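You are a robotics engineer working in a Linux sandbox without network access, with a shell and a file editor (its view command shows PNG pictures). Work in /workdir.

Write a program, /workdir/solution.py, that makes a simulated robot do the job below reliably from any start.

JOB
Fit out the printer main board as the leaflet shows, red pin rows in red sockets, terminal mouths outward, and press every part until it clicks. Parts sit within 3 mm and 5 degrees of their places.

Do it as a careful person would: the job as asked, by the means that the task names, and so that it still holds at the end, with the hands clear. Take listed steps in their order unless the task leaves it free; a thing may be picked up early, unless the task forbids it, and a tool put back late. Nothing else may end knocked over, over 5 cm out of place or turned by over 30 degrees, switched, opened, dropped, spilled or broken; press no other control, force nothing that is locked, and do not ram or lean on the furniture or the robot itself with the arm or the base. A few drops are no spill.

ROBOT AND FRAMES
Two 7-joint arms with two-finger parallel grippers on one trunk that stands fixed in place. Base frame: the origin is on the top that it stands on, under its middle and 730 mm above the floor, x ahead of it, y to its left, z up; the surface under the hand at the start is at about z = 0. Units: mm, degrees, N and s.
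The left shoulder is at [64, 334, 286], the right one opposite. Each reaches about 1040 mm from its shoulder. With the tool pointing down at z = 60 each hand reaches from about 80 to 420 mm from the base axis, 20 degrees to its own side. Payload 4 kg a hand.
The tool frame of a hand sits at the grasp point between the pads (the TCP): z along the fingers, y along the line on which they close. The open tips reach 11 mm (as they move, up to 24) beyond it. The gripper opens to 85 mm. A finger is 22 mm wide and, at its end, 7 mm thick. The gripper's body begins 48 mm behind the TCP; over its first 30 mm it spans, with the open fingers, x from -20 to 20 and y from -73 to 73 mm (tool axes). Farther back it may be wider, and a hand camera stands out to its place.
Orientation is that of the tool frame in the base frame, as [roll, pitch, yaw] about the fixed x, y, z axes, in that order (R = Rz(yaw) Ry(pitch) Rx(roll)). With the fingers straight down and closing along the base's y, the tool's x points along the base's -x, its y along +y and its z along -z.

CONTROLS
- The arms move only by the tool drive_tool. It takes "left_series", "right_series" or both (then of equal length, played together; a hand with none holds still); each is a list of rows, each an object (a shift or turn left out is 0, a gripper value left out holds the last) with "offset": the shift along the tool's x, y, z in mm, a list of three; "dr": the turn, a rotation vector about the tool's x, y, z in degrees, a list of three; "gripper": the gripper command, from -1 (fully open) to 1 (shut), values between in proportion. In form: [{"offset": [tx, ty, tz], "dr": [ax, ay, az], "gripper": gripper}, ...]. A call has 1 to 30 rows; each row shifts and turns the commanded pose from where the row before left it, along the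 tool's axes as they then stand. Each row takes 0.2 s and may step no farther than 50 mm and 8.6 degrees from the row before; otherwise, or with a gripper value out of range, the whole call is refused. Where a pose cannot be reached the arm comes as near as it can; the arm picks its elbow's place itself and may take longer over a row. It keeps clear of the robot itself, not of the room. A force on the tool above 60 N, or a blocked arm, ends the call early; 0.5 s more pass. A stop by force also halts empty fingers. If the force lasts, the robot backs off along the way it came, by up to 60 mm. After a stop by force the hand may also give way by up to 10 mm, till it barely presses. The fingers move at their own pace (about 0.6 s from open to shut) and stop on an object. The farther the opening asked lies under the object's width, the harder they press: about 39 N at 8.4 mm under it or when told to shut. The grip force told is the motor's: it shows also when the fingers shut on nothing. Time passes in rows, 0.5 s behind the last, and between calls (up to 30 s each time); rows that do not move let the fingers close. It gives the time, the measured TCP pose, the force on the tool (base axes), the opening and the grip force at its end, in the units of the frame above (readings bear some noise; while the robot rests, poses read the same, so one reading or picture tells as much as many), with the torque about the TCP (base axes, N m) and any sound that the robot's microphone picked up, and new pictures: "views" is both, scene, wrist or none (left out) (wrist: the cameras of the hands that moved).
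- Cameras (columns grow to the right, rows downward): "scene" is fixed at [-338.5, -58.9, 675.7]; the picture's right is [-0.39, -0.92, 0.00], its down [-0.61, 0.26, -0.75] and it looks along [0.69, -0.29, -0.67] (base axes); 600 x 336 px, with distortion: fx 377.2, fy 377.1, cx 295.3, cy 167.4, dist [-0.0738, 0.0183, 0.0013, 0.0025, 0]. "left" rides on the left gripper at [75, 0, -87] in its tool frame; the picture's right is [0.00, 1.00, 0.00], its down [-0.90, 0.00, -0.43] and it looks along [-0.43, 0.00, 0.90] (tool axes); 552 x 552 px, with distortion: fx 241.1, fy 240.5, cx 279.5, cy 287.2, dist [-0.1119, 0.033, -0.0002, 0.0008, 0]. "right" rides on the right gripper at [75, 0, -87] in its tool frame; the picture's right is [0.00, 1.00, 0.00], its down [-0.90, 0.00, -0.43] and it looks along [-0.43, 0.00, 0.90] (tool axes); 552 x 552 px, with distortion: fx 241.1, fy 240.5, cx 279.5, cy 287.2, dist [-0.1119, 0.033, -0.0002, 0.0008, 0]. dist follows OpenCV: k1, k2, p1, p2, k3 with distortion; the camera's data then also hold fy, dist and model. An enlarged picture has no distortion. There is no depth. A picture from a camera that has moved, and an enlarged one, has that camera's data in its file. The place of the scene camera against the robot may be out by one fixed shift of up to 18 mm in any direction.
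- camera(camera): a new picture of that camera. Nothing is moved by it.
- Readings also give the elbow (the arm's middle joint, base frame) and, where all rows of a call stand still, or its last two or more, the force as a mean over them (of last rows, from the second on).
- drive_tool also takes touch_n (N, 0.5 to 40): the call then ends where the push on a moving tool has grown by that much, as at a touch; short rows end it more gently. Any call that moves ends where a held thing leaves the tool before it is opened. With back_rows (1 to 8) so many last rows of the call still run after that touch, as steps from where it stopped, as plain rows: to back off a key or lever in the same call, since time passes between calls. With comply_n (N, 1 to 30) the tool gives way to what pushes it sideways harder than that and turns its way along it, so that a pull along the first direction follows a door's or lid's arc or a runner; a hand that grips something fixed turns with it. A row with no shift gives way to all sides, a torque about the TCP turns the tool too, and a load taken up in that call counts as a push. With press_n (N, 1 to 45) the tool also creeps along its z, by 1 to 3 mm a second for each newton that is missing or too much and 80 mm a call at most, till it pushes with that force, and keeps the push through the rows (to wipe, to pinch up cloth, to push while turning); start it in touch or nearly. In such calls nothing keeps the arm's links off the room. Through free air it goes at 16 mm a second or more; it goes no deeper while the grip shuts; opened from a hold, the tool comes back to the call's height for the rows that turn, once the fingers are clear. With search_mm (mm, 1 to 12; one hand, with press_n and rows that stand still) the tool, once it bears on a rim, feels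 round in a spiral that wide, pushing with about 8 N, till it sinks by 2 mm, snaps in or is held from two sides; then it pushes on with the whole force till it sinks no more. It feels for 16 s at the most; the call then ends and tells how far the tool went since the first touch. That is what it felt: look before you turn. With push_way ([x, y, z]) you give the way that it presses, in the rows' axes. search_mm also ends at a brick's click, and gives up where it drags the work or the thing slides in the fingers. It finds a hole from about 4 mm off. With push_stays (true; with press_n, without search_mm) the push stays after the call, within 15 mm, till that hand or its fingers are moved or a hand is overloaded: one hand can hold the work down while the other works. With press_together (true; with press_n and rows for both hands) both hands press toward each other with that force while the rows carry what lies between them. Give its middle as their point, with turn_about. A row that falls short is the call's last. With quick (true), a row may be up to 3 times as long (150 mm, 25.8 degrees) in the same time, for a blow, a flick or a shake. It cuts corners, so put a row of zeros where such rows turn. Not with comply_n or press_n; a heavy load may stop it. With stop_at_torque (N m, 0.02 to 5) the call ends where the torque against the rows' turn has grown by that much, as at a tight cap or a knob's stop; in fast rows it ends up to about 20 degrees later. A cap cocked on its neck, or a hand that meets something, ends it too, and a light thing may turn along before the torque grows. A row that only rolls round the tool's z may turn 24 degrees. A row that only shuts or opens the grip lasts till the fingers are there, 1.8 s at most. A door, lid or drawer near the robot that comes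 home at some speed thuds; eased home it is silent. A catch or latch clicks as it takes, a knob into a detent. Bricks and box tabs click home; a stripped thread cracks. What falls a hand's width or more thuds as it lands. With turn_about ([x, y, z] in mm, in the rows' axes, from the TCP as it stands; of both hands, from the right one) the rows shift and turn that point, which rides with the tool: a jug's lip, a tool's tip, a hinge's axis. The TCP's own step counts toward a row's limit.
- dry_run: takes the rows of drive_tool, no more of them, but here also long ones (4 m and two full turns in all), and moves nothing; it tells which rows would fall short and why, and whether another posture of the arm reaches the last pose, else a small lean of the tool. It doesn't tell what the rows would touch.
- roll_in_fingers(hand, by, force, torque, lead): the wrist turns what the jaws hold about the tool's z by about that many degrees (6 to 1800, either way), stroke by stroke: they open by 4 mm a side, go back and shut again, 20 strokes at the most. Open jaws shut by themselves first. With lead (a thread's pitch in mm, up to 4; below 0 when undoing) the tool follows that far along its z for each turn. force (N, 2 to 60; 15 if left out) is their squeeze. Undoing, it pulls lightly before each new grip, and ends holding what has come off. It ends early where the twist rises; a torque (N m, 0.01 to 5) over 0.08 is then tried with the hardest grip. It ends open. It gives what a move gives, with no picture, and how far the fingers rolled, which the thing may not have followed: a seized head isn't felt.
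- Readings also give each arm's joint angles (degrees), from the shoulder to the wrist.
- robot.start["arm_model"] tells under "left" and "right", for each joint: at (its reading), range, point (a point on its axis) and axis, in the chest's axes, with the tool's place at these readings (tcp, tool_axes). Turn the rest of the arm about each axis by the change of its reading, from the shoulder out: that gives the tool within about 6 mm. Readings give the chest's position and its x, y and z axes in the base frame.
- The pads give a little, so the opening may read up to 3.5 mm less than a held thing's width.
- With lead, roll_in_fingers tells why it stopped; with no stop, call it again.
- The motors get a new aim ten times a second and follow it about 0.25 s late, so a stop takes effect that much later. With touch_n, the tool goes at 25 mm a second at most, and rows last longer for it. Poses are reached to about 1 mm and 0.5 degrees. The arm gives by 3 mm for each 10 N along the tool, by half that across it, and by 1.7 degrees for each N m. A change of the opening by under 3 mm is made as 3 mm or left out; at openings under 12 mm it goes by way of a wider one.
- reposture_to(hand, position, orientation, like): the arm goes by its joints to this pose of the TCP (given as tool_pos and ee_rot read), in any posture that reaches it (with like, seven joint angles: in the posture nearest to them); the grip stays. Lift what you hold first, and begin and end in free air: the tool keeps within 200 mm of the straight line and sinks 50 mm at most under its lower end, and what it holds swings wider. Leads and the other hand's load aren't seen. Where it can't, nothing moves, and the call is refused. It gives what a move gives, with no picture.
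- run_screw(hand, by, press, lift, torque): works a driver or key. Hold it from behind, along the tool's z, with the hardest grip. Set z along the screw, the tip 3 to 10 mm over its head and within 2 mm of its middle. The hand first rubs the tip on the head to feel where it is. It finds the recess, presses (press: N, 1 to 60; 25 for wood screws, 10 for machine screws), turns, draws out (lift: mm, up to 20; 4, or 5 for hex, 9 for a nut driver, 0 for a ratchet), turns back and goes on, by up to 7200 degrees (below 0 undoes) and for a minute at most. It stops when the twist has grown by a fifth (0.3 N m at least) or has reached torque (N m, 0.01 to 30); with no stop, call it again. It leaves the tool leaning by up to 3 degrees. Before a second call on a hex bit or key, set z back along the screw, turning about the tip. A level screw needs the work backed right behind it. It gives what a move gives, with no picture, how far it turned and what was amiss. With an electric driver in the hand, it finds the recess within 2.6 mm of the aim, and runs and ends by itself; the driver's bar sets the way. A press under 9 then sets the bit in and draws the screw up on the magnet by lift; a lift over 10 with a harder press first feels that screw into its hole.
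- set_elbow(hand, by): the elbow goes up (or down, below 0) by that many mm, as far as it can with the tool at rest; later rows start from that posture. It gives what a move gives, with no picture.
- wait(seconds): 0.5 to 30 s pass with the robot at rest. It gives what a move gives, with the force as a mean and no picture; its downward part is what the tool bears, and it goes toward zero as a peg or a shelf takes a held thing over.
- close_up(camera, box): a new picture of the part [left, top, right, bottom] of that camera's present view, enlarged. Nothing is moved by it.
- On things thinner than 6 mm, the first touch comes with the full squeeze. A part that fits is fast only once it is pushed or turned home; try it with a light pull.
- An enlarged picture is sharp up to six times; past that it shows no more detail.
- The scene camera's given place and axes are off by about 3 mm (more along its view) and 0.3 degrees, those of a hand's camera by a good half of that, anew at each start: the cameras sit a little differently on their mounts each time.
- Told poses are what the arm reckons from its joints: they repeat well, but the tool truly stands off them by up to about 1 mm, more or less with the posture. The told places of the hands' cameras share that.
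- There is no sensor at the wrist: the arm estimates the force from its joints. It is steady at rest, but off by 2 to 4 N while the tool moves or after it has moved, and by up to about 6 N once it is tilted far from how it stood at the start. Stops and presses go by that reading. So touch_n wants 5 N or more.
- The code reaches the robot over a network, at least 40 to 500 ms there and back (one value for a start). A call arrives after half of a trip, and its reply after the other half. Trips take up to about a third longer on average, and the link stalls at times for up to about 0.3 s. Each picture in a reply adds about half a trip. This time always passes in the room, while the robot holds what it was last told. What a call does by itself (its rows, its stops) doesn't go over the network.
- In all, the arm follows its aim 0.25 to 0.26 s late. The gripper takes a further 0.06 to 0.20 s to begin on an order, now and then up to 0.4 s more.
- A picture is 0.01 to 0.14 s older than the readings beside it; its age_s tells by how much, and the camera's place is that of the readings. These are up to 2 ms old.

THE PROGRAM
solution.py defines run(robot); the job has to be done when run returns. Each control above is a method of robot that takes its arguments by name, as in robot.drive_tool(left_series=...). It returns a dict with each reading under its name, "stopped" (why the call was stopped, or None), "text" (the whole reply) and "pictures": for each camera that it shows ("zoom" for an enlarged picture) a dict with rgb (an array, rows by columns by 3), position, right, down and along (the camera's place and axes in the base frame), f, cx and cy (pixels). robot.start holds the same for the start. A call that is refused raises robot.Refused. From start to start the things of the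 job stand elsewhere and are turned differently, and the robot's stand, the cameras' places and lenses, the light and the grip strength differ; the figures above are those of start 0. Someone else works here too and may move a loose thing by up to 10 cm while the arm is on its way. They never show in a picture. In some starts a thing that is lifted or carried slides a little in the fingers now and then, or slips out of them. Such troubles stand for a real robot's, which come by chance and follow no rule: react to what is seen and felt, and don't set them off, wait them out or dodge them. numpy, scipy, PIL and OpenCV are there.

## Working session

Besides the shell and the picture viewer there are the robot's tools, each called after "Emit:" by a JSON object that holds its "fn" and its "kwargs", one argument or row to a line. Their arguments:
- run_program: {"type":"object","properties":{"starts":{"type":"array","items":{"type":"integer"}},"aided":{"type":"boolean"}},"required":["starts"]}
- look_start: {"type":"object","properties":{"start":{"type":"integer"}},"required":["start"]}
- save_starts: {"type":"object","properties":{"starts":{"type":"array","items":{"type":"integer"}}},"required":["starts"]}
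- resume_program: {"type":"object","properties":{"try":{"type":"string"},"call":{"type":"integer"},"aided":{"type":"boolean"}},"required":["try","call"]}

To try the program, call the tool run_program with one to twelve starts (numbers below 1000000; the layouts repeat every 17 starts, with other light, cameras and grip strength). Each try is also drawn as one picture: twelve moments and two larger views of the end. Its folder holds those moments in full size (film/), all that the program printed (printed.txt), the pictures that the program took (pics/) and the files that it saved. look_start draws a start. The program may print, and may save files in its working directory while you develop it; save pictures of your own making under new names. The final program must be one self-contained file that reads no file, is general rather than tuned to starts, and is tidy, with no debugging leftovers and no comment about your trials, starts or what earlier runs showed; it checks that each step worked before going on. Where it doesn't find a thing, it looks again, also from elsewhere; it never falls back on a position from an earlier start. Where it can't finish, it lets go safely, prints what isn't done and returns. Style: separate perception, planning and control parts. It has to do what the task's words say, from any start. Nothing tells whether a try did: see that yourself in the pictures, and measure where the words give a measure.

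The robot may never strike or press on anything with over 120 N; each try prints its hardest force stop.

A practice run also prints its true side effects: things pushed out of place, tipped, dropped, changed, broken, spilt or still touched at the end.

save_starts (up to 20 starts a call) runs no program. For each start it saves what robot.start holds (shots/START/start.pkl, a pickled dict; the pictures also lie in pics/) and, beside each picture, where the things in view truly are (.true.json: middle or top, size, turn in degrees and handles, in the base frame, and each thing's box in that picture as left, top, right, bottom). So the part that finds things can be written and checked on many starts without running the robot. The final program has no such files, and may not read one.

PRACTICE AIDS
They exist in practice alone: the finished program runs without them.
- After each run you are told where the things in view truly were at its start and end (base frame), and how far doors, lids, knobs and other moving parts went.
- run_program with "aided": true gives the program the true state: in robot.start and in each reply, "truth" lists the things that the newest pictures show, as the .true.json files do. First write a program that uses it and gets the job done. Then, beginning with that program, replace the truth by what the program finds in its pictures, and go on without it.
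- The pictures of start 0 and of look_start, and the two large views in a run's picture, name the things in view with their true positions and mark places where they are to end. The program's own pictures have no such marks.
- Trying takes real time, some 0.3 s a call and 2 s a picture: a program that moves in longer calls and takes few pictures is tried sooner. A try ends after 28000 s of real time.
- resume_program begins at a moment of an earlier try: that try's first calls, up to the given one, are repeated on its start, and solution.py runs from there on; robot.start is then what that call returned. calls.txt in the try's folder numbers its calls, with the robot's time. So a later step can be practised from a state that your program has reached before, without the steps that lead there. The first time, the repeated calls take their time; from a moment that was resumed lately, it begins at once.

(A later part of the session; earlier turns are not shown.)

```bash
cd /workdir; cat src/80_handler.py
```

```text
# ======================================================================
# Control: handling one part
# ======================================================================

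PUSH_IN_GRIP, PUSH_WITH_TIPS = 46.0, 50.0
TIGHT_GAP = 1.3         # by which each pad backs off from a part in a tight seat
NUDGES = ((0, 0), (0, 0), (-0.9, 0), (0.9, 0), (0, -0.9), (0, 0.9))     # along the pads and across, for one try after another
# how far things are commonly off: in mm along three axes, and by how many degrees they are tipped and turned
ON_BENCH, IN_FINGERS, IN_SEAT = (2, 2, 0.6, 1, 4), (0.6, 1.2, 0.5, 1, 1), (0.3, 0.3, 5, 2, 1)


class Handler:
    """Carries out transfers, and checks each of their steps."""

    def __init__(self, crew):
        self.crew, self.world, self.link = crew, crew.world, crew.link

    def carry_out(self, transfer, regrip):
        """Carry out a transfer. If asked, a part that has slid in the fingers is left to be taken anew."""
        arm, passed = transfer.arm, [transfer.pick.posture]
        self.come_to(transfer)
        if isinstance(transfer, Drag):
            return self.drag(transfer)
        try:
            self.take(transfer)
            for q in transfer.way:
                arm.swing(q)
                passed.append(q)
            if transfer.seat:
                self.insert(transfer, regrip)
            else:
                self.set_down(transfer)
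        except Setback as setback:
            arm.withdraw()
            if arm.held:
                self.put_back(transfer, passed)
            raise Setback(str(setback), *setback.astray, transfer.part)

    def sight(self, thing, T, view, axes, sway, steps=None):
        others = self.world.solids(thing, self.world.the(WORK_BOARD))
        others = others[others.distances(apply(T, thing.kind.shape.middle))[0] < thing.kind.shape.radius + 60]
        return track(thing.kind, T, view, axes, sway, others, steps)

    def confirm(self, thing, view):
        """Refresh the pose of a thing that lies still."""
        seen = self.sight(thing, thing.pose, view, np.eye(3), ON_BENCH)
        if not seen.as_expected:
            raise Setback(f"the {thing.kind.name} is not where it was", thing)
        self.world.put(thing, seen.pose)

    def look_at(self, arm, thing):
        self.confirm(thing, self.crew.picture(arm, thing.middle, thing.kind.shape.radius + 14))

    def measure_hold(self, arm, view):
        """Refresh the pose in which the fingers hold their part; tells whether it has slid."""
        seen = self.sight(arm.held, view.tool @ arm.grasp, view, view.tool[:3, [2, 0, 1]], IN_FINGERS)
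        if not (arm.has_hold and seen.as_expected):
            raise Setback(f"the {arm.held.kind.name} is not in the fingers as it should be")
        arm.hold, arm.held.pose = inverse(view.tool) @ seen.pose, seen.pose
        step = step_between(arm.grasp, arm.hold, arm.held.kind.shape.middle)
        slid = np.linalg.norm(step[:3]) > 1.8 or angle_between(arm.grasp, arm.hold) > 5
        if slid:
            arm.grasp = arm.hold
        return slid

    def check_room(self, transfer, tool):
        """Hand and arm have to fit in at the put also if the part has slid in the fingers."""
        arm = transfer.arm
        q, obstacles = arm.reach.follow(arm.posture, tool), self.crew.obstacles(arm, transfer.part)
        if (q is None or arm.reach.slack(q[None], obstacles)[0] < -TRAVEL_MARGIN
                or transfer.grip.hand(False).at(tool).clearances(obstacles).min() < -1.2):
            raise Setback(f"there is no room to put the {transfer.part.kind.name} as it is held")

    def come_to(self, transfer):
        """Bring the hand above the part, opened just enough, and see that the part is still there."""
        arm, opening = transfer.arm, transfer.grip.opening
        if arm.opening > opening + 3:
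            arm.set_opening(opening)
        self.crew.travel(arm, transfer.pick.posture)
        if abs(arm.opening - opening) > 1:
            arm.set_opening(opening)
        self.look_at(arm, transfer.part)

    def take(self, transfer):
        arm, part, grip = transfer.arm, transfer.part, transfer.grip
        tool = part.pose @ grip.tool
        arm.approach(transfer.pick, tool)
        if distance_between(arm.pose, tool) > 3:
            raise Setback(f"something is in the way to the {part.kind.name}")
        arm.set_opening(0)
        if not arm.has_hold or arm.opening > grip.width + 2.5 or grip.square and arm.opening < grip.width - 4.5:
            arm.set_opening(grip.opening)
            raise Setback(f"the fingers did not close on the {part.kind.name}")
        arm.held, arm.grasp = part, grip.squeezed(inverse(arm.pose) @ part.pose, part.kind.shape.middle)
        arm.hold = arm.grasp
        if not arm.withdraw():
            raise Setback(f"the {part.kind.name} did not come up with the fingers")

    def let_go(self, arm):
        """Open the fingers, wide of all of the part if there is room for that, and take them up."""
        part, arm.held = arm.held, None
        part.pose = arm.pose @ arm.hold
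        narrow = arm.opening + 2 * SIDE_GAP + 1
        wide = max(2 * np.abs(part.kind.solid.at(arm.hold).corners()[:, 1]).max() + 2 * SIDE_GAP, narrow)
        roomy = wide < narrow + 10 and finger_boxes(narrow, wide).at(arm.pose).clearances(self.world.obstacles(part)).min() > 0.5
        arm.set_opening(wide if roomy else narrow)
        arm.withdraw()

    def slip_out(self, arm, width, aside):
        """Let go of a part in a tight seat: the fingers barely open, and move aside from the neighbour before they rise."""
        arm.held.pose, arm.held = arm.pose @ arm.hold, None
        arm.set_opening(width + 2 * TIGHT_GAP)
        arm.slide(moved(arm.aim, TIGHT_GAP / 2 * aside))
        arm.withdraw()
        arm.set_opening(width + 3 * SIDE_GAP)

    def lower(self, arm, stop, tool):
        """Bring the held part down toward a tool pose until it bears on something, and leave it there."""
        if arm.approach(stop, tool, 6):
            arm.slide(moved(arm.aim, -14 * Z), 1, touch_n=TOUCH)
        self.let_go(arm)

    def put_back(self, transfer, passed):
        """After a setback, take the part back the way it came, unless the fingers have lost it."""
        arm = transfer.arm
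        arm.set_opening(0)
        if arm.has_hold:
            with contextlib.suppress(Setback):
                for q in reversed(passed):
                    if np.abs(q - arm.posture).max() > np.radians(3):
                        arm.swing(q)
                self.lower(arm, transfer.pick, transfer.pick.tool)
        if arm.held:
            self.leave(arm)

    def leave(self, arm):
        """Leave whatever the fingers hold on what lies below them."""
        arm.set_opening(0)
        if arm.has_hold:
            depth = arm.body().at(arm.aim).corners()[:, 2].min()
            arm.stop = Stop(moved(arm.aim, -depth * Z), Z, depth, arm.posture, 0)
            arm.slide(moved(arm.aim, -(depth + 8) * Z), 3, touch_n=TOUCH)
        self.let_go(arm)

    def set_down(self, transfer):
        arm, part, tool = transfer.arm, transfer.part, transfer.put.tool
        if transfer.grip.square:
            part.pose = arm.pose @ arm.hold
            if self.measure_hold(arm, self.crew.picture(arm, part.middle, part.kind.shape.radius + 12)):
                tool = transfer.goal @ inverse(arm.hold)
                self.check_room(transfer, tool)
        self.lower(arm, transfer.put, tool)
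        part.pose = self.world.fallen(part.kind, part.pose)
        self.look_at(arm, part)

    def drag(self, transfer):
        """Draw a part along under the finger tips, and see that it has come along."""
        arm, part, before = transfer.arm, transfer.part, transfer.part.pose
        tool = part.pose @ transfer.grip.tool
        if arm.approach(transfer.pick, tool, 6) and arm.slide(moved(tool, -6 * Z), 1, touch_n=TOUCH):
            level = moved(transfer.put.tool, (arm.aim - transfer.put.tool)[2, 3] * Z)
            arm.slide(level, 2.5, press_n=TOUCH + 1, push_way=(-level[2, :3]).tolist())
            part.pose = transfer.goal
        arm.withdraw()
        self.look_at(arm, part)
        if distance_between(before, part.pose) < 2 and angle_between(before, part.pose) < 8:
            raise Setback(f"the {part.kind.name} did not come along with the finger tips")

    def picture_at_seat(self, arm, place, part, carrier):
        return self.crew.picture(arm, place, max(part.kind.shape.radius + 20, min(carrier.kind.shape.radius, 55)))

    def line_up(self, transfer, place, regrip):
        """See the held part and its carrier in one picture; gives the tool pose that has the part at a place on it."""
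        arm, part, carrier = transfer.arm, transfer.part, transfer.carrier
        part.pose = arm.pose @ arm.hold
        view = self.picture_at_seat(arm, (part.middle + apply(carrier.pose, place[:3, 3])) / 2, part, carrier)
        if self.measure_hold(arm, view) and regrip:
            raise Setback(f"the {part.kind.name} has slid in the fingers")
        self.confirm(carrier, view)
        tool = carrier.pose @ place @ inverse(arm.hold)
        self.check_room(transfer, tool)
        return tool

    def enter(self, transfer, place, regrip):
        """Bring the held part down into its seat, and push it home if the grip can do that.

        A part that has gone in some way is never pulled back, since it would lift its carrier.
        """
        arm, seat, way, snaps = transfer.arm, transfer.seat, transfer.put.way, self.link.snaps

        def height():
            return (inverse(transfer.carrier.pose @ place) @ arm.pose @ arm.hold)[2, 3]

        def is_in():
            return self.link.snaps > snaps or height() < max(0.62 * seat.depth, min(touched, seat.depth) - 1.5)

        across = transfer.grip.hold[1, :3]
        for tries, nudge in enumerate(NUDGES):
            tool = self.line_up(transfer, place @ shift(*np.dot(nudge, (np.cross(Z, across), across))), regrip)
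            if arm.approach(transfer.put, tool, seat.depth + 12):
                arm.slide(moved(tool, -7 * way), 1, touch_n=TOUCH)
            touched = height()
            if not is_in() and touched < seat.depth + 2.5:
                arm.push(-way, min(seat.entry + 3 * tries, PUSH_IN_GRIP), 3)
            if self.link.snaps == snaps and is_in() and arm.has_hold:
                arm.push(-way, PUSH_IN_GRIP, height() + 2.5)
            if not arm.has_hold:
                raise Setback(f"the {seat.kind.name} has slipped out of the fingers")
            if is_in():
                return
            arm.withdraw()
        raise Setback(f"the {seat.kind.name} does not go into its seat")

    def insert(self, transfer, regrip):
        """Put the held part into its seat, and see that it is all the way in."""
        arm, carrier = transfer.arm, transfer.carrier
        place, snaps = inverse(carrier.pose) @ transfer.goal, self.link.snaps
        self.enter(transfer, place, regrip)
        if transfer.seat.tight:
            self.slip_out(arm, transfer.grip.width, carrier.pose[:3, 0])
        else:
            self.let_go(arm)
        self.drive_home(transfer.seat, transfer.part, place, snaps, arm)

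    def drive_home(self, seat, part, place, snaps, arm=None):
        """See that a part which stands in its seat has snapped home, or else press it with the finger tips.

        An arm that has just let go of it can see it from where it is.
        """
        carrier, points = self.world.the(seat.carrier), part.kind.press_points * 2
        arm = arm or self.press(seat, part, points[0], seat.depth)
        for point in (*points, None):
            height = self.inspect(arm, part, carrier, place)
            if abs(height) < (3 if self.link.snaps > snaps else 1 if point is None else 0):
                return self.world.note_home(seat, part, place)
            if point is None or not -3 < height < seat.depth + 2:
                raise Setback(f"the {part.kind.name} is not home in its seat", part)
            arm = self.press(seat, part, point, height)

    def inspect(self, arm, part, carrier, place):
        """How far above home a part is that stands free in its seat."""
        view = self.picture_at_seat(arm, apply(carrier.pose @ place, part.kind.shape.middle), part, carrier)
        self.confirm(carrier, view)
        home = carrier.pose @ place
        seen = self.sight(part, home, view, home[:3, :3], IN_SEAT, [height * Z for height in (0, 2.5, 5)])
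        if not seen.as_expected:
            raise Setback(f"the {part.kind.name} did not stay in its seat", part)
        part.pose = seen.pose
        return (inverse(home) @ part.pose)[2, 3]

    def press(self, seat, part, point, height):
        """Press a part home with the tips of the shut fingers; gives the arm that did."""
        found = Planner(self.crew, seat).press_stop(part, point)
        if not found:
            raise Setback(f"there is no room to press the {part.kind.name}")
        arm, stop = found
        self.crew.travel(arm, stop.posture)
        arm.set_opening(0)
        if arm.approach(stop, stop.tool, 6):
            arm.slide(moved(stop.tool, -8 * stop.way), 1, touch_n=TOUCH)
            arm.push(-stop.way, PUSH_WITH_TIPS, height + 3)
        arm.withdraw()
        arm.set_opening(40)
        return arm
```

```bash
cd /workdir; cat src/90_job.py src/70_scout.py
```

```text
# ======================================================================
# Control: the job
# ======================================================================

MOST_TRANSFERS, MOST_SETBACKS = 16, 8       # for one seat


class Fitter:
    """Goes through the leaflet's steps, and makes up for setbacks."""

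    def __init__(self, robot):
        self.world = World()
        self.crew = Crew(robot, self.world)
        self.scout, self.handler = Scout(self.crew), Handler(self.crew)

    def is_filled(self, seat):
        return any(thing.seat is seat for thing in self.world.things)

    def fill(self, seat):
        """Bring a part into a seat, by as many transfers as that takes."""
        failures, setbacks, presses, snaps = [], 0, 0, self.crew.link.snaps
        for _ in range(MOST_TRANSFERS):
            transfer = None
            try:
                self.scout.provide(seat.kind)
                home, begun = (self.world.standing_in(seat, highest) for highest in (2.5, seat.depth))
                if home and self.crew.link.snaps > snaps:
                    self.world.note_home(seat, *home)
                elif begun and presses < 2:
                    presses += 1
                    self.handler.drive_home(seat, *begun, snaps)
                else:
                    self.world.settle()
                    transfer = Planner(self.crew, seat, failures).next_transfer()
                    if not transfer:
                        raise Setback(f"there is no way to take the {seat.kind.name}", *self.world.loose(seat.kind))
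                    self.handler.carry_out(transfer, regrip=setbacks < 3)
            except Setback as setback:
                print(f"Setback: {setback}.")
                self.scout.note_astray(setback.astray)
                failures, setbacks = failures + [transfer] * bool(transfer), setbacks + 1
            if self.is_filled(seat) or setbacks == MOST_SETBACKS:
                return

    def survey(self):
        for arm in self.crew.arms.values():
            self.crew.rise(arm)
        for aside in ((0, 0), (-20, 20), (-30, -10)):
            try:
                self.scout.begin(aside)
                return True
            except Setback as setback:
                print(f"Setback: {setback}.")
        return False

    def fit_out(self):
        """Fill the seats in the leaflet's order, as far as that can be done."""
        for seat in STEPS if self.survey() else ():
            self.fill(seat)
            if not self.is_filled(seat):
                return

    def finish(self):
        """Let go of anything that is still held, take the hands away and say what isn't done."""
        for arm in self.crew.arms.values():
            if arm.held:
                self.handler.leave(arm)
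            with contextlib.suppress(Setback):
                self.crew.park(arm)
        left_out = [seat.kind.name for seat in STEPS if not self.is_filled(seat)]
        print(f"Not fitted: {', '.join(left_out)}." if left_out else "All parts are fitted.")


def run(robot):
    fitter = Fitter(robot)
    try:
        fitter.fit_out()
    finally:
        fitter.finish()


# ======================================================================
# Control: looking for things
# ======================================================================

BENCH_PLACES = [on_bench(u, v, 15) for v, way in ((120, 1), (-110, -1)) for u in range(110, 700, 170)[::way]]


class Scout:
    """Takes the cameras round and keeps the world up to date."""

    def __init__(self, crew):
        self.crew, self.world = crew, crew.world
        self.astray = []            # things that are not where they were last seen

    def from_station(self, hand, station, targets, radius):
        arm = self.crew.arms[hand]
        T = frame(pointing_down(225), on_bench(*station, SURVEY_HEIGHT + 10))
        postures, _ = arm.reach.postures(T, self.crew.obstacles(arm) + self.world.unexplored, arm.posture)
        if not len(postures):
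            raise Setback("there is no posture for a view from above")
        self.crew.travel(arm, postures[0])
        return [self.crew.picture(arm, on_bench(*target), radius) for target in targets]

    def overview(self, aside):
        """Pictures of the whole bench from above, in which the leaflet and the work board are found."""
        views = self.from_station("right", aside + (540, -10), [(540, -40, 10), (330, -40, 10)], 220)
        pair = [self.from_station("left", aside + station, [(380, 220, 100)], 290)[0] for station in ((360, 100), (250, 70))]
        views += self.from_station("left", aside + (190, -10), [(150, -40, 10), (380, -40, 10)], 220)
        if not self.world.the(WORK_BOARD):
            leaflet, agreement = find_leaflet(pair)
            work_board, share = find_work_board(views)
            if agreement < 0.3 or share < 0.2:
                raise Setback("the leaflet or the work board does not show")
            self.world.leaflet = leaflet_boxes(along_foot(leaflet, views + pair))
            self.world.things.append(Thing(WORK_BOARD, work_board))
        return views

    def leads(self, views, colour, closely=False):
        """Patches of a colour that nothing known accounts for; those on top of the large things count only if asked."""
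        things = (self.world.lookalikes([colour, GREEN] if colour == LIME else [colour]) if closely
                  else self.world.solids(self.world.the(WORK_BOARD)))
        return [lead for view in views for lead in find_leads(view, cell_boxes() + self.world.leaflet + things.grown(3), colour)]

    def calibrate(self, arm, place):
        """Find the main board near a place, and from it how the arm's camera sits on its mount."""
        views, board, arm.mount_error = [], self.world.the(BOARD), np.eye(4)
        for distance, slant in ((220, 25), (260, 35), (190, 40), (220, 10), (200, 30), (240, 20)):
            views.append(self.crew.look(place, 95, distance, views, [arm], slant))
            if len(views) >= 4:
                error, fit = calibrate(views, (board or recognise(BOARD, views, place)).pose)
                if fit.support > 0.28:
                    arm.mount_error = error
                    self.world.put(board or Thing(BOARD, fit.pose), self.world.settled(BOARD, fit.pose))
                    return
        raise Setback("the main board is not where it seemed to be")

    def begin(self, aside):
        """Get to know the bench and both cameras, and find the parts; the first views are taken aside by so much."""
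        views = self.overview(np.array(aside))
        place = densest_place(self.leads(views, RED))
        if place is None:
            raise Setback("the main board does not show")
        self.world.unexplored = Boxes.spanning([(-900, 900, -900, 900, 0, 75)])
        self.calibrate(self.crew.arms["left"], place)
        self.world.unexplored = Boxes.spanning([(-900, 900, -900, 900, 0, LOOSE_THINGS_TOP)])
        self.calibrate(self.crew.arms["right"], self.world.the(BOARD).middle - 10 * Z)
        self.follow_leads(views)

    def examine(self, place, kinds, closely=False):
        """Look at a place from several sides, and note the part of one of these kinds that is there, if any."""
        views, large = [], BRIDGE in kinds
        others = (self.world.lookalikes([mark for kind in kinds for mark in kind.marks]) if closely
                  else self.world.solids(self.world.the(WORK_BOARD)))
        while len(views) < 4:
            try:
                views.append(self.crew.look(place, 105 if large else 38, 220 if large else 165, views))
            except Setback:
                break
            if len(views) < 2:
                continue
            best = max((recognise(kind, views, place, others) for kind in kinds), key=lambda sighting: sighting.merit)
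            if best.credible and (len(views) == 4 or best.clear and (best.sure or len(views) == 3)):
                self.world.put(Thing(best.kind, best.pose), self.world.settled(best.kind, best.pose))
                return True
            if best.match < 0.45 or best.support < 0.07 * len(views):
                break
            place = apply(best.pose, best.kind.shape.middle)
        return False

    def follow_leads(self, views, closely=False, in_vain=()):
        """Examine what shows in some views until no part is missing; gives the leads that came to nothing."""
        def kinds_for(lead):
            return [kind for kind in CUES[lead.colour]
                    if kind in self.world.missing() and (kind is BRIDGE) == (lead.colour == ORANGE and lead.area > 900)]

        in_vain, most = list(in_vain), len(in_vain) + 3 * len(views)
        while self.world.missing() and len(in_vain) < most:
            tries = {colour: sum(old.colour == colour for old in in_vain) for colour in CUES if self.world.missing() & set(CUES[colour])}
            leads = (lead for colour in sorted(tries, key=tries.get)
                     for lead in sorted(self.leads(views, colour, closely), key=lambda lead: -lead.strength)
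                     if kinds_for(lead) and all(old.colour != colour or np.linalg.norm(old.place - lead.place) > 12 for old in in_vain))
            lead = next(leads, None)
            if lead is None:
                break
            if not self.examine(lead.place, kinds_for(lead), closely):
                in_vain.append(lead)
        return in_vain

    def search(self, kind, places, slant):
        """Look over one place after another until no part of a kind is missing."""
        in_vain = []
        for place in places:
            if kind in self.world.missing():
                with contextlib.suppress(Setback):
                    in_vain = self.follow_leads([self.crew.look(place, 160, 280, slant=slant)], True, in_vain)

    def find_part(self, part):
        """Look for a part where it went astray, and around there."""
        place = np.append(part.middle[:2], min(part.middle[2], 30))
        self.search(part.kind, [place], 10)
        if part.kind in self.world.missing():
            self.examine(place, [part.kind], True)
        self.search(part.kind, sorted(BENCH_PLACES, key=lambda other: np.linalg.norm(other - place))[:4], 15)

    def find_board(self):
        """Find the main board anew, with all that is fitted on it."""
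        board, views = self.world.the(BOARD), []
        for distance in (230, 270, 210):
            views.append(self.crew.look(board.middle, 130, distance, views))
        riders = sum((thing.solid for thing in self.world.things if thing.seat), Boxes())
        seen = find_shifted(BOARD, board.pose, views, riders.at(inverse(board.pose)))
        if not seen.as_expected:
            seen = recognise(BOARD, views, board.middle)
        if not seen.as_expected:
            raise Setback("the main board does not show", board)
        self.world.put(board, self.world.settled(BOARD, seen.pose))

    def note_astray(self, things):
        for thing in dict.fromkeys(things):
            if thing in self.world.loose():
                self.world.things.remove(thing)
            self.astray.append(thing)

    def provide(self, kind):
        """Find again what has gone astray, and see that a loose part of a kind is known."""
        while self.astray:
            thing = self.astray.pop(0)
            if thing not in self.world.things:
                self.find_part(thing)
            else:
                self.find_board()
        for slant in (10, 35):
            if not self.world.loose(kind):
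                self.search(kind, BENCH_PLACES, slant)
        if not self.world.loose(kind):
            raise Setback(f"no {kind.name} shows")
```

```bash
cd /workdir; cat src/55_plan.py src/50_grips.py
```

```text
# ======================================================================
# Planning: transfers
# ======================================================================

ONE_MORE = 4.0          # the cost of any transfer besides the one into the seat
LAST_RESORT = 30.0      # that of a rough grip; a drag, or moving a neighbour out of the way, costs yet more


class Stop:
    """A tool pose at which a part is taken or left; it is reached from a posture that lies by a height along a way from it."""

    def __init__(self, tool, way, height, posture, strain):
        self.tool, self.way, self.height, self.posture, self.cost = tool, way, height, posture, strain_cost(strain)


class Transfer:
    """One arm takes a part in one grip and leaves it at a goal pose: on a level, or in a carrier's seat."""

    def __init__(self, arm, part, grip, pick, put, goal, cost, seat=None, carrier=None):
        self.arm, self.part, self.grip, self.pick, self.put, self.goal = arm, part, grip, pick, put, goal
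        self.seat, self.carrier = seat, carrier
        self.cost = cost + pick.cost + put.cost + joint_travel(pick.posture, put.posture) / 2
        self.way = None         # the postures that carry the part from above the pick to above the put


class Drag(Transfer):
    """The shut fingers bear on a part with the edge of their pads, and draw it along the level that it lies on."""


def strain_cost(strain):
    return 0.4 * strain


def cheapest(options):
    """Best-first search. An option is a cost with a transfer, or a least cost with a generator of finer options."""
    heap, order = [], itertools.count()
    while not isinstance(options, Transfer):
        for cost, option in options:
            if np.isfinite(cost):
                heapq.heappush(heap, (cost, next(order), option))
        if not heap:
            return None
        options = heapq.heappop(heap)[2]
    return options


class Planner:
    """Finds the next transfer toward filling a seat, in the world as it is known just now."""

    def __init__(self, crew, seat, failures=()):
        self.crew, self.world, self.seat, self.failures = crew, crew.world, seat, failures
        self.arms, self.carrier = list(crew.arms.values()), self.world.the(seat.carrier)
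        self.free_spots, self.lying_poses = functools.cache(self.free_spots), functools.cache(self.lying_poses)

    def next_transfer(self):
        parts = self.world.loose(self.seat.kind)
        neighbours = [thing for thing in self.world.loose() if thing.kind is not BRIDGE
                      and any(0 < np.linalg.norm(thing.middle - part.middle) < 45 + thing.kind.shape.radius for part in parts)]
        drag_cost = 2 * LAST_RESORT + ONE_MORE * sum(isinstance(failure, Drag) for failure in self.failures)
        return cheapest([(0, self.into_seat(part)) for part in parts]
                        + [(2 * ONE_MORE, self.onto_level(part)) for part in parts]
                        + [(LAST_RESORT, self.into_the_open(part, LAST_RESORT)) for part in parts]
                        + [(drag_cost, self.dragged(part, drag_cost)) for part in parts]
                        + [(2.4 * LAST_RESORT, self.into_the_open(thing, 2.4 * LAST_RESORT)) for thing in neighbours])

    def obstacles(self, *without):
        return sum((arm.reach.base for arm in self.arms), self.world.obstacles(*without))

    def stop(self, arm, T, boxes, part, ways, near=None):
        """How an arm, with boxes that ride with its tool, comes to the pose T along one of some ways; None if it can't."""
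        obstacles, all_round = self.crew.obstacles(arm, part), self.crew.obstacles(arm) + self.world.unexplored
        postures = arm.reach.postures(T, obstacles, near)[0][:4]
        for way in ways if len(postures) else ():
            heights = np.arange(20, 141, 10)
            raised = boxes.at([moved(T, height * way) for height in heights])
            passes, stays = (raised.clearances(others + arm.reach.base, 15).reshape(len(heights), -1).min(axis=1) > room
                             for others, room in ((obstacles, 1.5), (all_round, TRAVEL_MARGIN + 2)))
            for height in heights[np.logical_and.accumulate(passes) & stays][:1]:
                for q, strain in zip(postures, arm.reach.strain(postures)):
                    for share in (0.5, 1):
                        q = None if q is None else arm.reach.follow(q, moved(T, share * height * way))
                    if q is not None and arm.reach.slack(q[None], all_round)[0] > 0:
                        return Stop(T, way, height, q, strain)
        return None

    def pick_stop(self, arm, part, grip):
        T = part.pose @ grip.tool
        return self.stop(arm, T, grip.hand(True), part, ways_out(T))

    def put_stop(self, arm, kind, grip, goal, part=None, way=None, near=None):
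        T = goal @ grip.tool
        return self.stop(arm, T, grip.hand(False) + kind.solid.at(grip.hold), part, ways_out(T) if way is None else [way], near)

    def carried(self, transfer):
        """A transfer with its way through the air, if there is one; the higher that is, the more it costs."""
        arm, part, grip = transfer.arm, transfer.part, transfer.grip
        transfer.way = arm.reach.path(transfer.pick.posture, transfer.put.posture, self.crew.obstacles(arm, part) + self.world.unexplored,
                                      hand_boxes(grip.width) + part.kind.solid.at(grip.hold), LOW_WAYS)
        if transfer.way:
            yield transfer.cost + max(arm.reach.kin.forward(np.array(transfer.way))[2][:, 2, 3].max() - 150, 0) / 100, transfer

    def families(self, part, grips, which, extra):
        """Some grips on a part by families: the least cost in each, its most promising grips and their costs so far."""
        up = part.pose[2, :3]
        room = grips.heights(which, up) + part.pose[2, 3]
        room[:, :2] -= self.world.level_under(part.solid.corners()).min()
        costs = grips.costs[which] + extra + lean_cost(-grips.tools[which, :3, 2] @ up)
        for failure in self.failures:
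            if failure.part.kind is part.kind:
                costs += ONE_MORE * (np.sum(grips.holds[which, :3, :3] * failure.grip.hold[:3, :3], axis=(1, 2)) > 2.95)
        over_bench = costs + crowding_cost(np.minimum(room, 6))
        room[:, 2:] -= WORK_BOARD_SIZE[2]
        over_board = costs + crowding_cost(np.minimum(room, 6))
        few = np.union1d(grips.best_of_families(which, over_bench, 30), grips.best_of_families(which, over_board, 40))
        for family in np.unique(grips.families[which[few]]):
            some = few[grips.families[which[few]] == family]
            yield over_bench[some].min(), which[some], costs[some]

    def sockets(self):
        """The ways into the seat: the part's pose in it, the grips that can put it there and their costs."""
        return [(self.carrier.pose @ pose, *seat_grips(self.seat, index)) for index, pose in enumerate(self.seat.poses)]

    def seat_crowding(self, which, goal, part=None):
        grips, way = grips_of(self.seat.kind), goal[:3, 2]
        return (grips.crowding(which, goal, self.obstacles(part, self.carrier), False, way)
                + grips.crowding(which, goal, self.carrier.solid, False, way) / 4)

    def into_seat(self, part):
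        grips = grips_of(part.kind)

        def by_family(which, costs, goal):
            costs = costs + grips.crowding(which, part.pose, self.obstacles(part), True) + self.seat_crowding(which, goal, part)
            for arm in self.arms:
                yield costs.min(), by_arm(arm, grips[which[costs.argmin()]], costs.min(), goal)

        def by_arm(arm, grip, cost, goal):
            pick = self.pick_stop(arm, part, grip)
            put = pick and self.put_stop(arm, part.kind, grip, goal, part, goal[:3, 2], pick.posture)
            if put:
                transfer = Transfer(arm, part, grip, pick, put, goal, cost, self.seat, self.carrier)
                yield transfer.cost, self.carried(transfer)

        for goal, allowed, extra in self.sockets():
            for least, which, costs in self.families(part, grips, allowed, extra):
                yield least + 1.5, by_family(which, costs, goal)

    def last_steps(self, taking):
        """The best grips into the seat, given each grip's cost of taking the part: cost, grip and arms."""
        grips, options, steps = grips_of(self.seat.kind), [], []
        for goal, which, costs in self.sockets():
            costs = costs + grips.costs[which] + taking[which]
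            few = grips.best_of_families(which, costs, 12)
            which, costs = which[few], costs[few] + self.seat_crowding(which[few], goal)
            options += [(costs[i], grips[which[i]], goal) for i in grips.best_of_families(which, costs, 1)]
        for cost, grip, goal in sorted(options, key=lambda option: option[0]):
            if steps and cost > min(step[0] for step in steps) + 1.5:
                break
            puts = [(arm, self.put_stop(arm, self.seat.kind, grip, goal, way=goal[:3, 2])) for arm in self.arms]
            steps += [(cost + put.cost, grip, [arm]) for arm, put in puts if put]
        return steps

    def next_steps(self):
        """For each side that the part may lie on, the best grips to go on with: cost of all that follows, grip, arms."""
        grips = grips_of(self.seat.kind)
        steps = last = [self.last_steps(taking) for taking, _, _ in grips.on_sides]
        for _ in range(2):
            onward = [putting + min((step[0] for step in some), default=np.inf)
                      for (_, putting, _), some in zip(grips.on_sides, steps)]
            steps = []
            for (taking, _, _), own in zip(grips.on_sides, last):
                costs = ONE_MORE + 3 + grips.costs + taking + np.min(onward, axis=0)
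                some = own + [(costs[i], grips[i], self.arms) for i in grips.best_of_families(grips.every, costs, 1)[:4]]
                some.sort(key=lambda step: step[0])
                steps.append([step for step in some[:6] if step[0] < some[0][0] + 2])
        return steps

    def free_spots(self, part):
        """Places on the work board with room to set a part down, and their costs."""
        board, (length, width, height) = self.world.the(WORK_BOARD), WORK_BOARD_SIZE
        spots = apply(board.pose, [(x, y, height) for x in np.arange(-length / 2 + 30, length / 2 - 29, 20)
                                   for y in np.arange(-width / 2 + 30, width / 2 - 29, 20)])
        room = (self.world.solids(part, board) + board.solid[1:]).distances(spots).min(axis=1) - min(part.kind.shape.radius, 30)
        costs = 30 / np.clip(room, 1, 45) + np.linalg.norm(spots - part.middle, axis=1) / 400
        kept = []
        for i in np.argsort(costs):
            if room[i] > 10 and all(np.linalg.norm(spots[i] - spots[k]) > 35 for k in kept):
                kept.append(i)
        return spots[kept], costs[kept]

    def awkwardness(self, arms, part, grip, poses, picking):
        """A rough cost of a grip on a part at each of many poses: how near things are, and how the arm is strained."""
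        tools, boxes = poses @ grip.tool, grip.hand(picking)
        room = boxes.at(tools).clearances(self.obstacles(part), 12).reshape(len(tools), len(boxes))
        costs = crowding_cost(np.minimum(room + np.repeat([2, 0], [2, len(boxes) - 2]), 12))
        free = np.isfinite(costs)
        costs[free] += strain_cost(np.min([arm.reach.least_strains(tools[free]) for arm in arms], axis=0))
        return costs

    def spread_out(self, part, R):
        """Poses of a part at the free spots, turned by R and then every way about the vertical, and their costs."""
        (spots, costs), spins = self.free_spots(part), UPRIGHT[::5]
        poses = np.array([lying(part.kind, spin @ R, spot) for spot in spots for spin in spins]).reshape(-1, 4, 4)
        return poses, np.repeat(costs, len(spins))

    def lying_poses(self, part, side):
        """The best poses of a part on one of its sides to go on from: cost, pose and the step that follows."""
        (poses, costs), steps = self.spread_out(part, aligning(part.kind.rests[side], Z)), self.next_steps[side]
        onward = np.array([costs + cost - 0.5 + self.awkwardness(arms, part, grip, poses, True) for cost, grip, arms in steps])
        costs, which = onward.min(axis=0), onward.argmin(axis=0)
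        return [(costs[i], poses[i], steps[which[i]]) for i in np.argsort(costs)[:200] if np.isfinite(costs[i])]

    def onto_level(self, part):
        """Ways to set a part down on a side and at a place from which its seat is nearer."""
        grips = grips_of(part.kind)

        def by_family(side, which, costs, onward):
            costs = costs + grips.crowding(which, part.pose, self.obstacles(part), True)
            best = which[costs.argmin()]
            for arm in self.arms:
                yield costs.min() + onward, by_arm(arm, side, grips[best], grips.on_sides[side][2][best], costs.min())

        def by_arm(arm, side, grip, up, cost):
            pick = self.pick_stop(arm, part, grip)
            places = self.lying_poses(part, side) if pick else ()
            if places:
                tipped, height = aligning(up, part.kind.rests[side]), WORK_BOARD_SIZE[2]
                goals = np.array([lying(part.kind, T[:3, :3] @ tipped, (*apply(T, part.kind.shape.middle)[:2], height))
                                  for _, T, _ in places])
                costs = cost - 0.5 + self.awkwardness([arm], part, grip, goals, False) + [place[0] for place in places]
                costs[[distance_between(goal, part.pose) < 15 and angle_between(goal, part.pose) < 20 for goal in goals]] = np.inf
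                for i in np.argsort(costs)[:12]:
                    yield costs[i] + pick.cost + 0.3, by_goal(arm, grip, pick, goals[i], costs[i], *places[i][1:])

        def by_goal(arm, grip, pick, goal, cost, landed, step):
            put = self.put_stop(arm, part.kind, grip, goal, part, near=pick.posture)
            with self.world.supposing(part, landed):
                leads_on = put and any(self.pick_stop(next_arm, part, step[1]) for next_arm in step[2])
            if leads_on:
                transfer = Transfer(arm, part, grip, pick, put, goal, cost - put.cost)
                yield transfer.cost, self.carried(transfer)

        for side, ((_, putting, _), steps) in enumerate(zip(grips.on_sides, self.next_steps)):
            for least, which, costs in self.families(part, grips, grips.every, putting + ONE_MORE) if steps else ():
                yield least + steps[0][0] + 1.5, by_family(side, which, costs, steps[0][0] + 1.5)

    def into_the_open(self, part, extra):
        """Ways to take a part in any grip and leave it, no matter how it falls, at a free spot somewhere else."""
        grips = rough_grips(part)

        def by_family(which, costs):
            costs = costs + grips.crowding(which, part.pose, self.obstacles(part), True, -part.pose[:3, :3] @ grips.holds[which[0], 2, :3])
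< truncated lines 255-275 >
...s in self.families(part, grips, grips.every, extra) if grips else ():
            yield least + 2, by_family(which, costs)

    def dragged(self, part, extra):
        """Ways to draw a part along and turn it under the finger tips, in one stroke or more, to where the pads can take it."""
        grips, hand, obstacles = grips_of(part.kind), hand_boxes(0), self.obstacles(part)
        top = shift(*part.kind.body.at(part.pose).corners()[:, :2].mean(axis=0), part.solid.corners()[:, 2].max())
        moves = [move for move in itertools.product((3, 12, 25, 45, 70), range(0, 360, 20), range(-80, 81, 20)) if move[0] > 3 or move[2]]
        tracks = np.array([[top @ frame(turn(Z, share * spin), share * length * turn(Z, heading) @ X) @ inverse(top)
                            for share in np.linspace(0, 1, 7)] for length, heading, spin in moves])
        room = part.solid.at(shift(z=2) @ tracks).clearances(obstacles, 3).reshape(*tracks.shape[:2], -1).min(axis=2)
        stays_level = self.world.level_under((tracks[:, -1] @ top)[:, :3, 3]) == self.world.level_under(top[:3, 3])
        free = stays_level & (room.min(axis=1) > np.minimum(room[:, 0], 1) - 1.5)
        tracks, costs = tracks[free], extra + np.abs(moves)[free] @ (1 / 50, 0, 1 / 60) + np.maximum(2 - room[free], 0).mean(axis=1)
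        taking = grips.costs + grips.on_sides[np.argmax(np.array(part.kind.rests) @ part.pose[2, :3])][0]
        costs += np.min([taking[i] + self.awkwardness(self.arms, part, grips[i], tracks[:, -1] @ part.pose, True)
                         for i in grips.best_of_families(grips.every, taking, 1)[:24]], axis=0)

        def by_track(track, least):
            for yaw, lean in itertools.product(range(0, 360, 15), (12, -12, 20, -20, 32, -32)):
                tool = top @ on_finger_tips(yaw, lean)
                room = hand.at(track @ tool).clearances(obstacles, 6).reshape(len(track), -1) + 1.5
                cost = least + crowding_cost(room).max() / 2 + abs(lean) / 15
                for arm in self.arms:
                    yield cost, by_arm(arm, tool, track[-1], cost)

        def by_arm(arm, tool, move, cost):
            pick = self.stop(arm, tool, hand, part, [Z])
            put = pick and self.stop(arm, move @ tool, hand, part, [Z], pick.posture)
            if put and arm.reach.follow(pick.posture, moved(put.tool, pick.height * Z)) is not None:
                drag = Drag(arm, part, Grip(inverse(tool) @ part.pose, 0, 0, False), pick, put, move @ part.pose, cost)
                yield drag.cost, drag

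        for i, strokes in itertools.product(np.argsort(costs)[:12], (1, 2, 3)):
            cost = costs[i] + ONE_MORE * (strokes - 1)
            yield cost, by_track(tracks[i, :1 + 6 // strokes], cost)

    def press_stop(self, part, point):
        """An arm and a stop for pressing a point of a part home with the tips of the shut fingers; None if there is none."""
        options, hand = [], hand_boxes(0)
        for yaw, lean, arm in itertools.product(range(0, 360, 90), (0, 15, -15), self.arms):
            T = part.pose @ shift(*point) @ on_finger_tips(yaw, lean)
            cost = crowding_cost(hand.at(T).clearances(self.obstacles(part), 6)[None])[0] + abs(lean) / 5
            stop = np.isfinite(cost) and self.stop(arm, T, hand, part, [part.pose[:3, 2]])
            if stop:
                options.append((cost + stop.cost + joint_travel(stop.posture, arm.posture), arm, stop))
        return min(options, key=lambda option: option[0])[1:] if options else None


def on_finger_tips(yaw, lean):
    """The tool pose in which the tips of the shut fingers bear on the origin from above: flat, or with an edge if they lean."""
    return frame(pointing_down(yaw, lean)) @ shift(PAD_HALF_WIDTH * np.sign(lean), 0, -tip_reach(0))


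def ways_out(T):
    """The ways in which a hand at the pose T can leave a part that lies between its pads: upward, or backward."""
    upward = unit(Z - T[2, 1] * T[:3, 1])
    return upward, unit(upward - T[:3, 2]), -T[:3, 2]


def lying(kind, R, spot):
    """The pose of a part, turned by R, whose middle is above a spot and whose lowest corner is level with it."""
    middle, lowest = R @ kind.shape.middle, (kind.solid.corners() @ R[2]).min()
    return frame(R, np.subtract(spot, (middle[0], middle[1], lowest)))




# ======================================================================
# Planning: grips
# ======================================================================

SIDE_GAP = 3.0          # between each pad and the part, on the way in and out
TIPS = (0, 6, 12)       # degrees by which a part may be left to drop onto its side


class Grip:
    """A part's pose in the tool frame, with the opening in the grip and on the way in."""

    def __init__(self, hold, width, opening, square):
        self.hold, self.tool, self.width, self.opening = hold, inverse(hold), width, opening
        self.square = square        # whether the pads lie flat on two of the part's sides

    def hand(self, picking):
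        """The room that the hand takes as it closes on the part, or as it lets go of it."""
        return hand_boxes(self.width, self.opening if picking else self.width + 2 * SIDE_GAP)

    def squeezed(self, hold, middle):
        """The pose in the tool frame that a part takes as the pads close on it: square with them, and midway between."""
        R = aligning(hold[:3, :3] @ self.hold[1, :3], Y) @ hold[:3, :3]
        return frame(R, np.where(Y, apply(self.hold, middle), apply(hold, middle)) - R @ middle)


class Grips:
    """Many ways in which the pads can take a kind of part.

    Each has a cost that grows as the pads hold less surely, the tool's slant from the part's axis, and a family of
    grips that differ from it only by a shift.
    """

    def __init__(self, kind, rows, square):
        rows = [(frame(turn(Z, roll)) @ holds, *rest) for holds, *rest in rows for roll in (0, 180)]
        self.holds, self.widths, self.openings, self.costs, self.slants = map(np.concatenate, zip(*rows))
        self.families = np.repeat(np.arange(len(rows)), [len(row[0]) for row in rows])
        self.kind, self.square, self.tools, self.every = kind, square, np.linalg.inv(self.holds), np.arange(len(self.holds))

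    def __getitem__(self, i):
        return Grip(self.holds[i], self.widths[i], self.openings[i], self.square)

    def by_width(self, which):
        """Masks that split some grips into groups of one width, each with one of its grips."""
        sizes = self.widths[which] + 1j * self.openings[which]
        return [(sizes == size, self[which[i]]) for size, i in zip(*np.unique(sizes, return_index=True))]

    def heights(self, which, ups):
        """For some grips and upward ways in the part's frame, how far above the part's origin each box of the hand is."""
        result = np.zeros((len(which), len(hand_boxes(0))))
        for some, grip in self.by_width(which):
            holds, boxes = self.holds[which[some]], grip.hand(False)
            up = (holds[:, :3, :3] @ np.broadcast_to(ups, (len(which), 3))[some, :, None])[..., 0]
            result[some] = up @ boxes.middle.T - np.abs(up) @ boxes.half.T - np.sum(up * holds[:, :3, 3], axis=1)[:, None]
        return result

    def on_sides(self):
        """For each side that the part may lie on in the open: each grip's cost of taking it, and of setting it down.

        It may be set down a little tipped, which spares the hand some lean; its upward way then comes third.
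        """
        corners, ahead, result = self.kind.solid.corners(), self.tools[:, :3, 2], []
        for rest in self.kind.rests:
            away = unit(ahead - np.outer(ahead @ rest, rest))
            ups, costs = np.array([unit(rest - np.tan(np.radians(tip)) * away) for tip in TIPS]), []
            for tip, up in zip(TIPS, ups):
                room = self.heights(self.every, up) - (up @ corners.T).min(axis=1)[:, None]
                room[:, :2] -= 1
                costs.append(crowding_cost(np.minimum(room, 6)) + lean_cost(-np.sum(ahead * up, axis=1)) + (tip / 10) ** 2)
            result.append((costs[0], np.min(costs, axis=0), ups[np.argmin(costs, axis=0), self.every]))
        return result

    def crowding(self, which, pose, obstacles, picking, way=Z):
        """For some grips on the part at a pose, a cost for the hand's nearness to things on its way in or out."""
        costs = np.zeros(len(which))
        near = obstacles[obstacles.distances(pose[:3, 3])[0] < 330]
        for group, grip in self.by_width(which):
            boxes = grip.hand(picking)
            for height in (0, 12, 30):
                some = np.nonzero(group & np.isfinite(costs))[0]
                room = boxes.at(moved(pose, height * way) @ self.tools[which[some]]).clearances(near, 6)
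                costs[some] = np.maximum(costs[some], crowding_cost(room.reshape(len(some), len(boxes))))
        return costs

    def best_of_families(self, which, costs, count):
        """The places in a selection of grips of the few cheapest ones in each family, the cheapest first."""
        order = np.lexsort((costs, self.families[which]))
        families = self.families[which[order]]
        order = order[(np.arange(len(order)) - np.searchsorted(families, families) < count) & np.isfinite(costs[order])]
        return order[np.argsort(costs[order])]


def lean_cost(uprightness):
    """A cost for the tool's lean, from its cosine."""
    return (np.degrees(np.arccos(np.clip(uprightness, -1, 1))) / 58) ** 6


def crowding_cost(room):
    """From the room that each box of a hand has (pads first), a cost, which is endless if they would touch."""
    pads, rest = room[:, :2].min(axis=1), room[:, 2:].min(axis=1)
    return np.where((pads > 0.3) & (rest > 1.5), 0.8 / np.maximum(pads + 0.5, 0.1) + 2.5 / np.maximum(rest, 0.1), np.inf)


def from_side(kind, closing, angle):
    """The grips that close along one of the part's axes and come from one direction."""
    across, corners, cell = np.cross(closing, Z), kind.solid.corners(), max(0.5, kind.shape.radius / 80)
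    a, z = np.meshgrid(*(np.arange((corners @ way).min() + cell / 2, (corners @ way).max(), cell) for way in (across, Z)))
    cells = a.reshape(-1, 1) * across + z.reshape(-1, 1) * Z
    thickness, firm = (np.max((boxes.distances(cells) == 0) * 2 * (boxes.half @ closing), axis=1)
                       for boxes in (kind.solid, kind.body))
    ahead = turn(closing, angle) @ -Z
    side = np.cross(closing, ahead)
    s, t = cells @ side, cells @ ahead
    first, last = t[thickness > 0].min(), t[thickness > 0].max()
    middles, tips = np.arange(-26, 27, 2.0), np.arange(first + 2, min(last + 2, first + 26), 1.0)

    def under_pad(weights, margin):
        return (weights * (np.abs(s - middles[:, None]) < PAD_HALF_WIDTH + margin)) @ (t[:, None] < tips + margin)

    width, patch, deep, lever = np.zeros((4, len(middles), len(tips)))
    for level in np.unique(thickness[thickness > 0]):
        met, face = under_pad(1.0 * (thickness == level), 1.7) > 0, 1.0 * (firm > level - 0.5)
        count = under_pad(face, -1)
        width[met], patch[met], deep[met] = level, count[met] * cell ** 2, under_pad(face, -3)[met] * cell ** 2
        lever[met] = (under_pad(face * (cells @ across), -1) / np.maximum(count, 1))[met]
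    i, j = np.nonzero((patch > 5) & (width < FULL_OPENING - 10))
    holds = np.tile(frame(np.stack([side, closing, ahead])), (len(i), 1, 1))
    holds[:, 0, 3], holds[:, 2, 3] = -middles[i], tip_reach(width[i, j]) - tips[j]
    centring = (middles[i] - kind.shape.middle @ side) / PAD_HALF_WIDTH
    costs = 45 / (patch + deep)[i, j] + (lever[i, j] / 5) ** 2 + 0.5 * centring ** 2
    return holds, width[i, j], np.full(len(i), thickness.max() + 2 * SIDE_GAP), costs, np.full(len(i), abs(angle))


@functools.cache
def grips_of(kind):
    """The grips that lie flat on two sides of a kind of part."""
    return Grips(kind, [from_side(kind, closing, angle) for closing in (X, Y) for angle in np.arange(-172.5, 181, 7.5)], True)


def rough_grips(part):
    """Grips from all around on a part as it lies, also over its edges, which do to get it out of a corner."""
    kind, up, rows = part.kind, part.pose[2, :3], []
    level = kind.shape.boxes.at(part.pose).corners()[:, 2].min()
    points, flat = kind.shape.skin[0], min(np.eye(3), key=lambda axis: abs(axis @ up))
    start = np.degrees(np.arctan2(*(part.pose[:3, :3] @ flat)[1::-1]))
    for yaw, tilt, lean in itertools.product(range(0, 180, 15), (0, -12, 12, -24, 24), range(-60, 61, 12)):
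        R = turn(Z, start + yaw) @ turn(X, 180 + tilt) @ turn(Y, lean)
        p = (apply(part.pose, points) - part.middle) @ R
        spread = np.abs(p[:, 1]).max() + SIDE_GAP + PAD_THICKNESS
        deepest = (part.middle[2] - level - 1 - spread * abs(R[2, 1]) - PAD_HALF_WIDTH * abs(R[2, 0])) / -R[2, 2]
        found = []
        for aside, less, gap in itertools.product((0, -6, 6), (0, 4), (SIDE_GAP, SIDE_GAP / 2)):
            tip = min(deepest + aside * R[2, 0] / -R[2, 2], p[:, 2].max(), p[:, 2].min() + 24) - less
            under = p[(np.abs(p[:, 0] - aside) < PAD_HALF_WIDTH - 1) & (p[:, 2] < tip - 0.7)]
            if len(under) < len(p) / 3:
                continue
            low, high = under[:, 1].min(), under[:, 1].max()
            ends = under[under[:, 1] > high - 0.8], under[under[:, 1] < low + 0.8]
            if min((end @ R[2]).max() for end in ends) + part.middle[2] < level + 2.8:
                continue        # a pad would ride up over so low an edge
            skew, middle = np.degrees(np.arccos(unit(ends[0].mean(axis=0) - ends[1].mean(axis=0))[1])), (low + high) / 2
            width = 2 * np.ceil(np.abs(p[:, 1] - middle).max())
            tool = frame(R, part.middle + R @ (aside, middle, tip - tip_reach(width)))
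            cost = (skew / 18) ** 2 + len(p) / len(under) + (tilt / 15) ** 2 + 3 / gap + (min(yaw % 90, -yaw % 90) / 25) ** 2
            if skew < 35 and width + 2 * gap < FULL_OPENING:
                found.append((inverse(tool) @ part.pose, width, width + 2 * gap, cost, 90))
        if found:
            rows.append([np.array(column) for column in zip(*found)])
    return Grips(kind, rows, False) if rows else None


@functools.cache
def seat_grips(seat, pose_index):
    """The grips whose pads stay clear of the bare carrier when a part is in a seat, and their costs."""
    grips, pose = grips_of(seat.kind), seat.poses[pose_index]
    which = np.nonzero(grips.slants <= seat.slant)[0]
    solid = seat.carrier.solid.grown(0.8) + Boxes.spanning([(-200, 200, -200, 200, -20, 0)])
    room = np.full((len(which), 3), 6.0)
    for some, grip in grips.by_width(which):
        room[some, :2] = grip.hand(False)[:2].at(pose @ grips.tools[which[some]]).clearances(solid, 6).reshape(-1, 2)
    costs = crowding_cost(room) + (grips.slants[which] / 16) ** 2 + 0.5 * (grips.slants[which] > 0)
    return which[np.isfinite(costs)], costs[np.isfinite(costs)]
```

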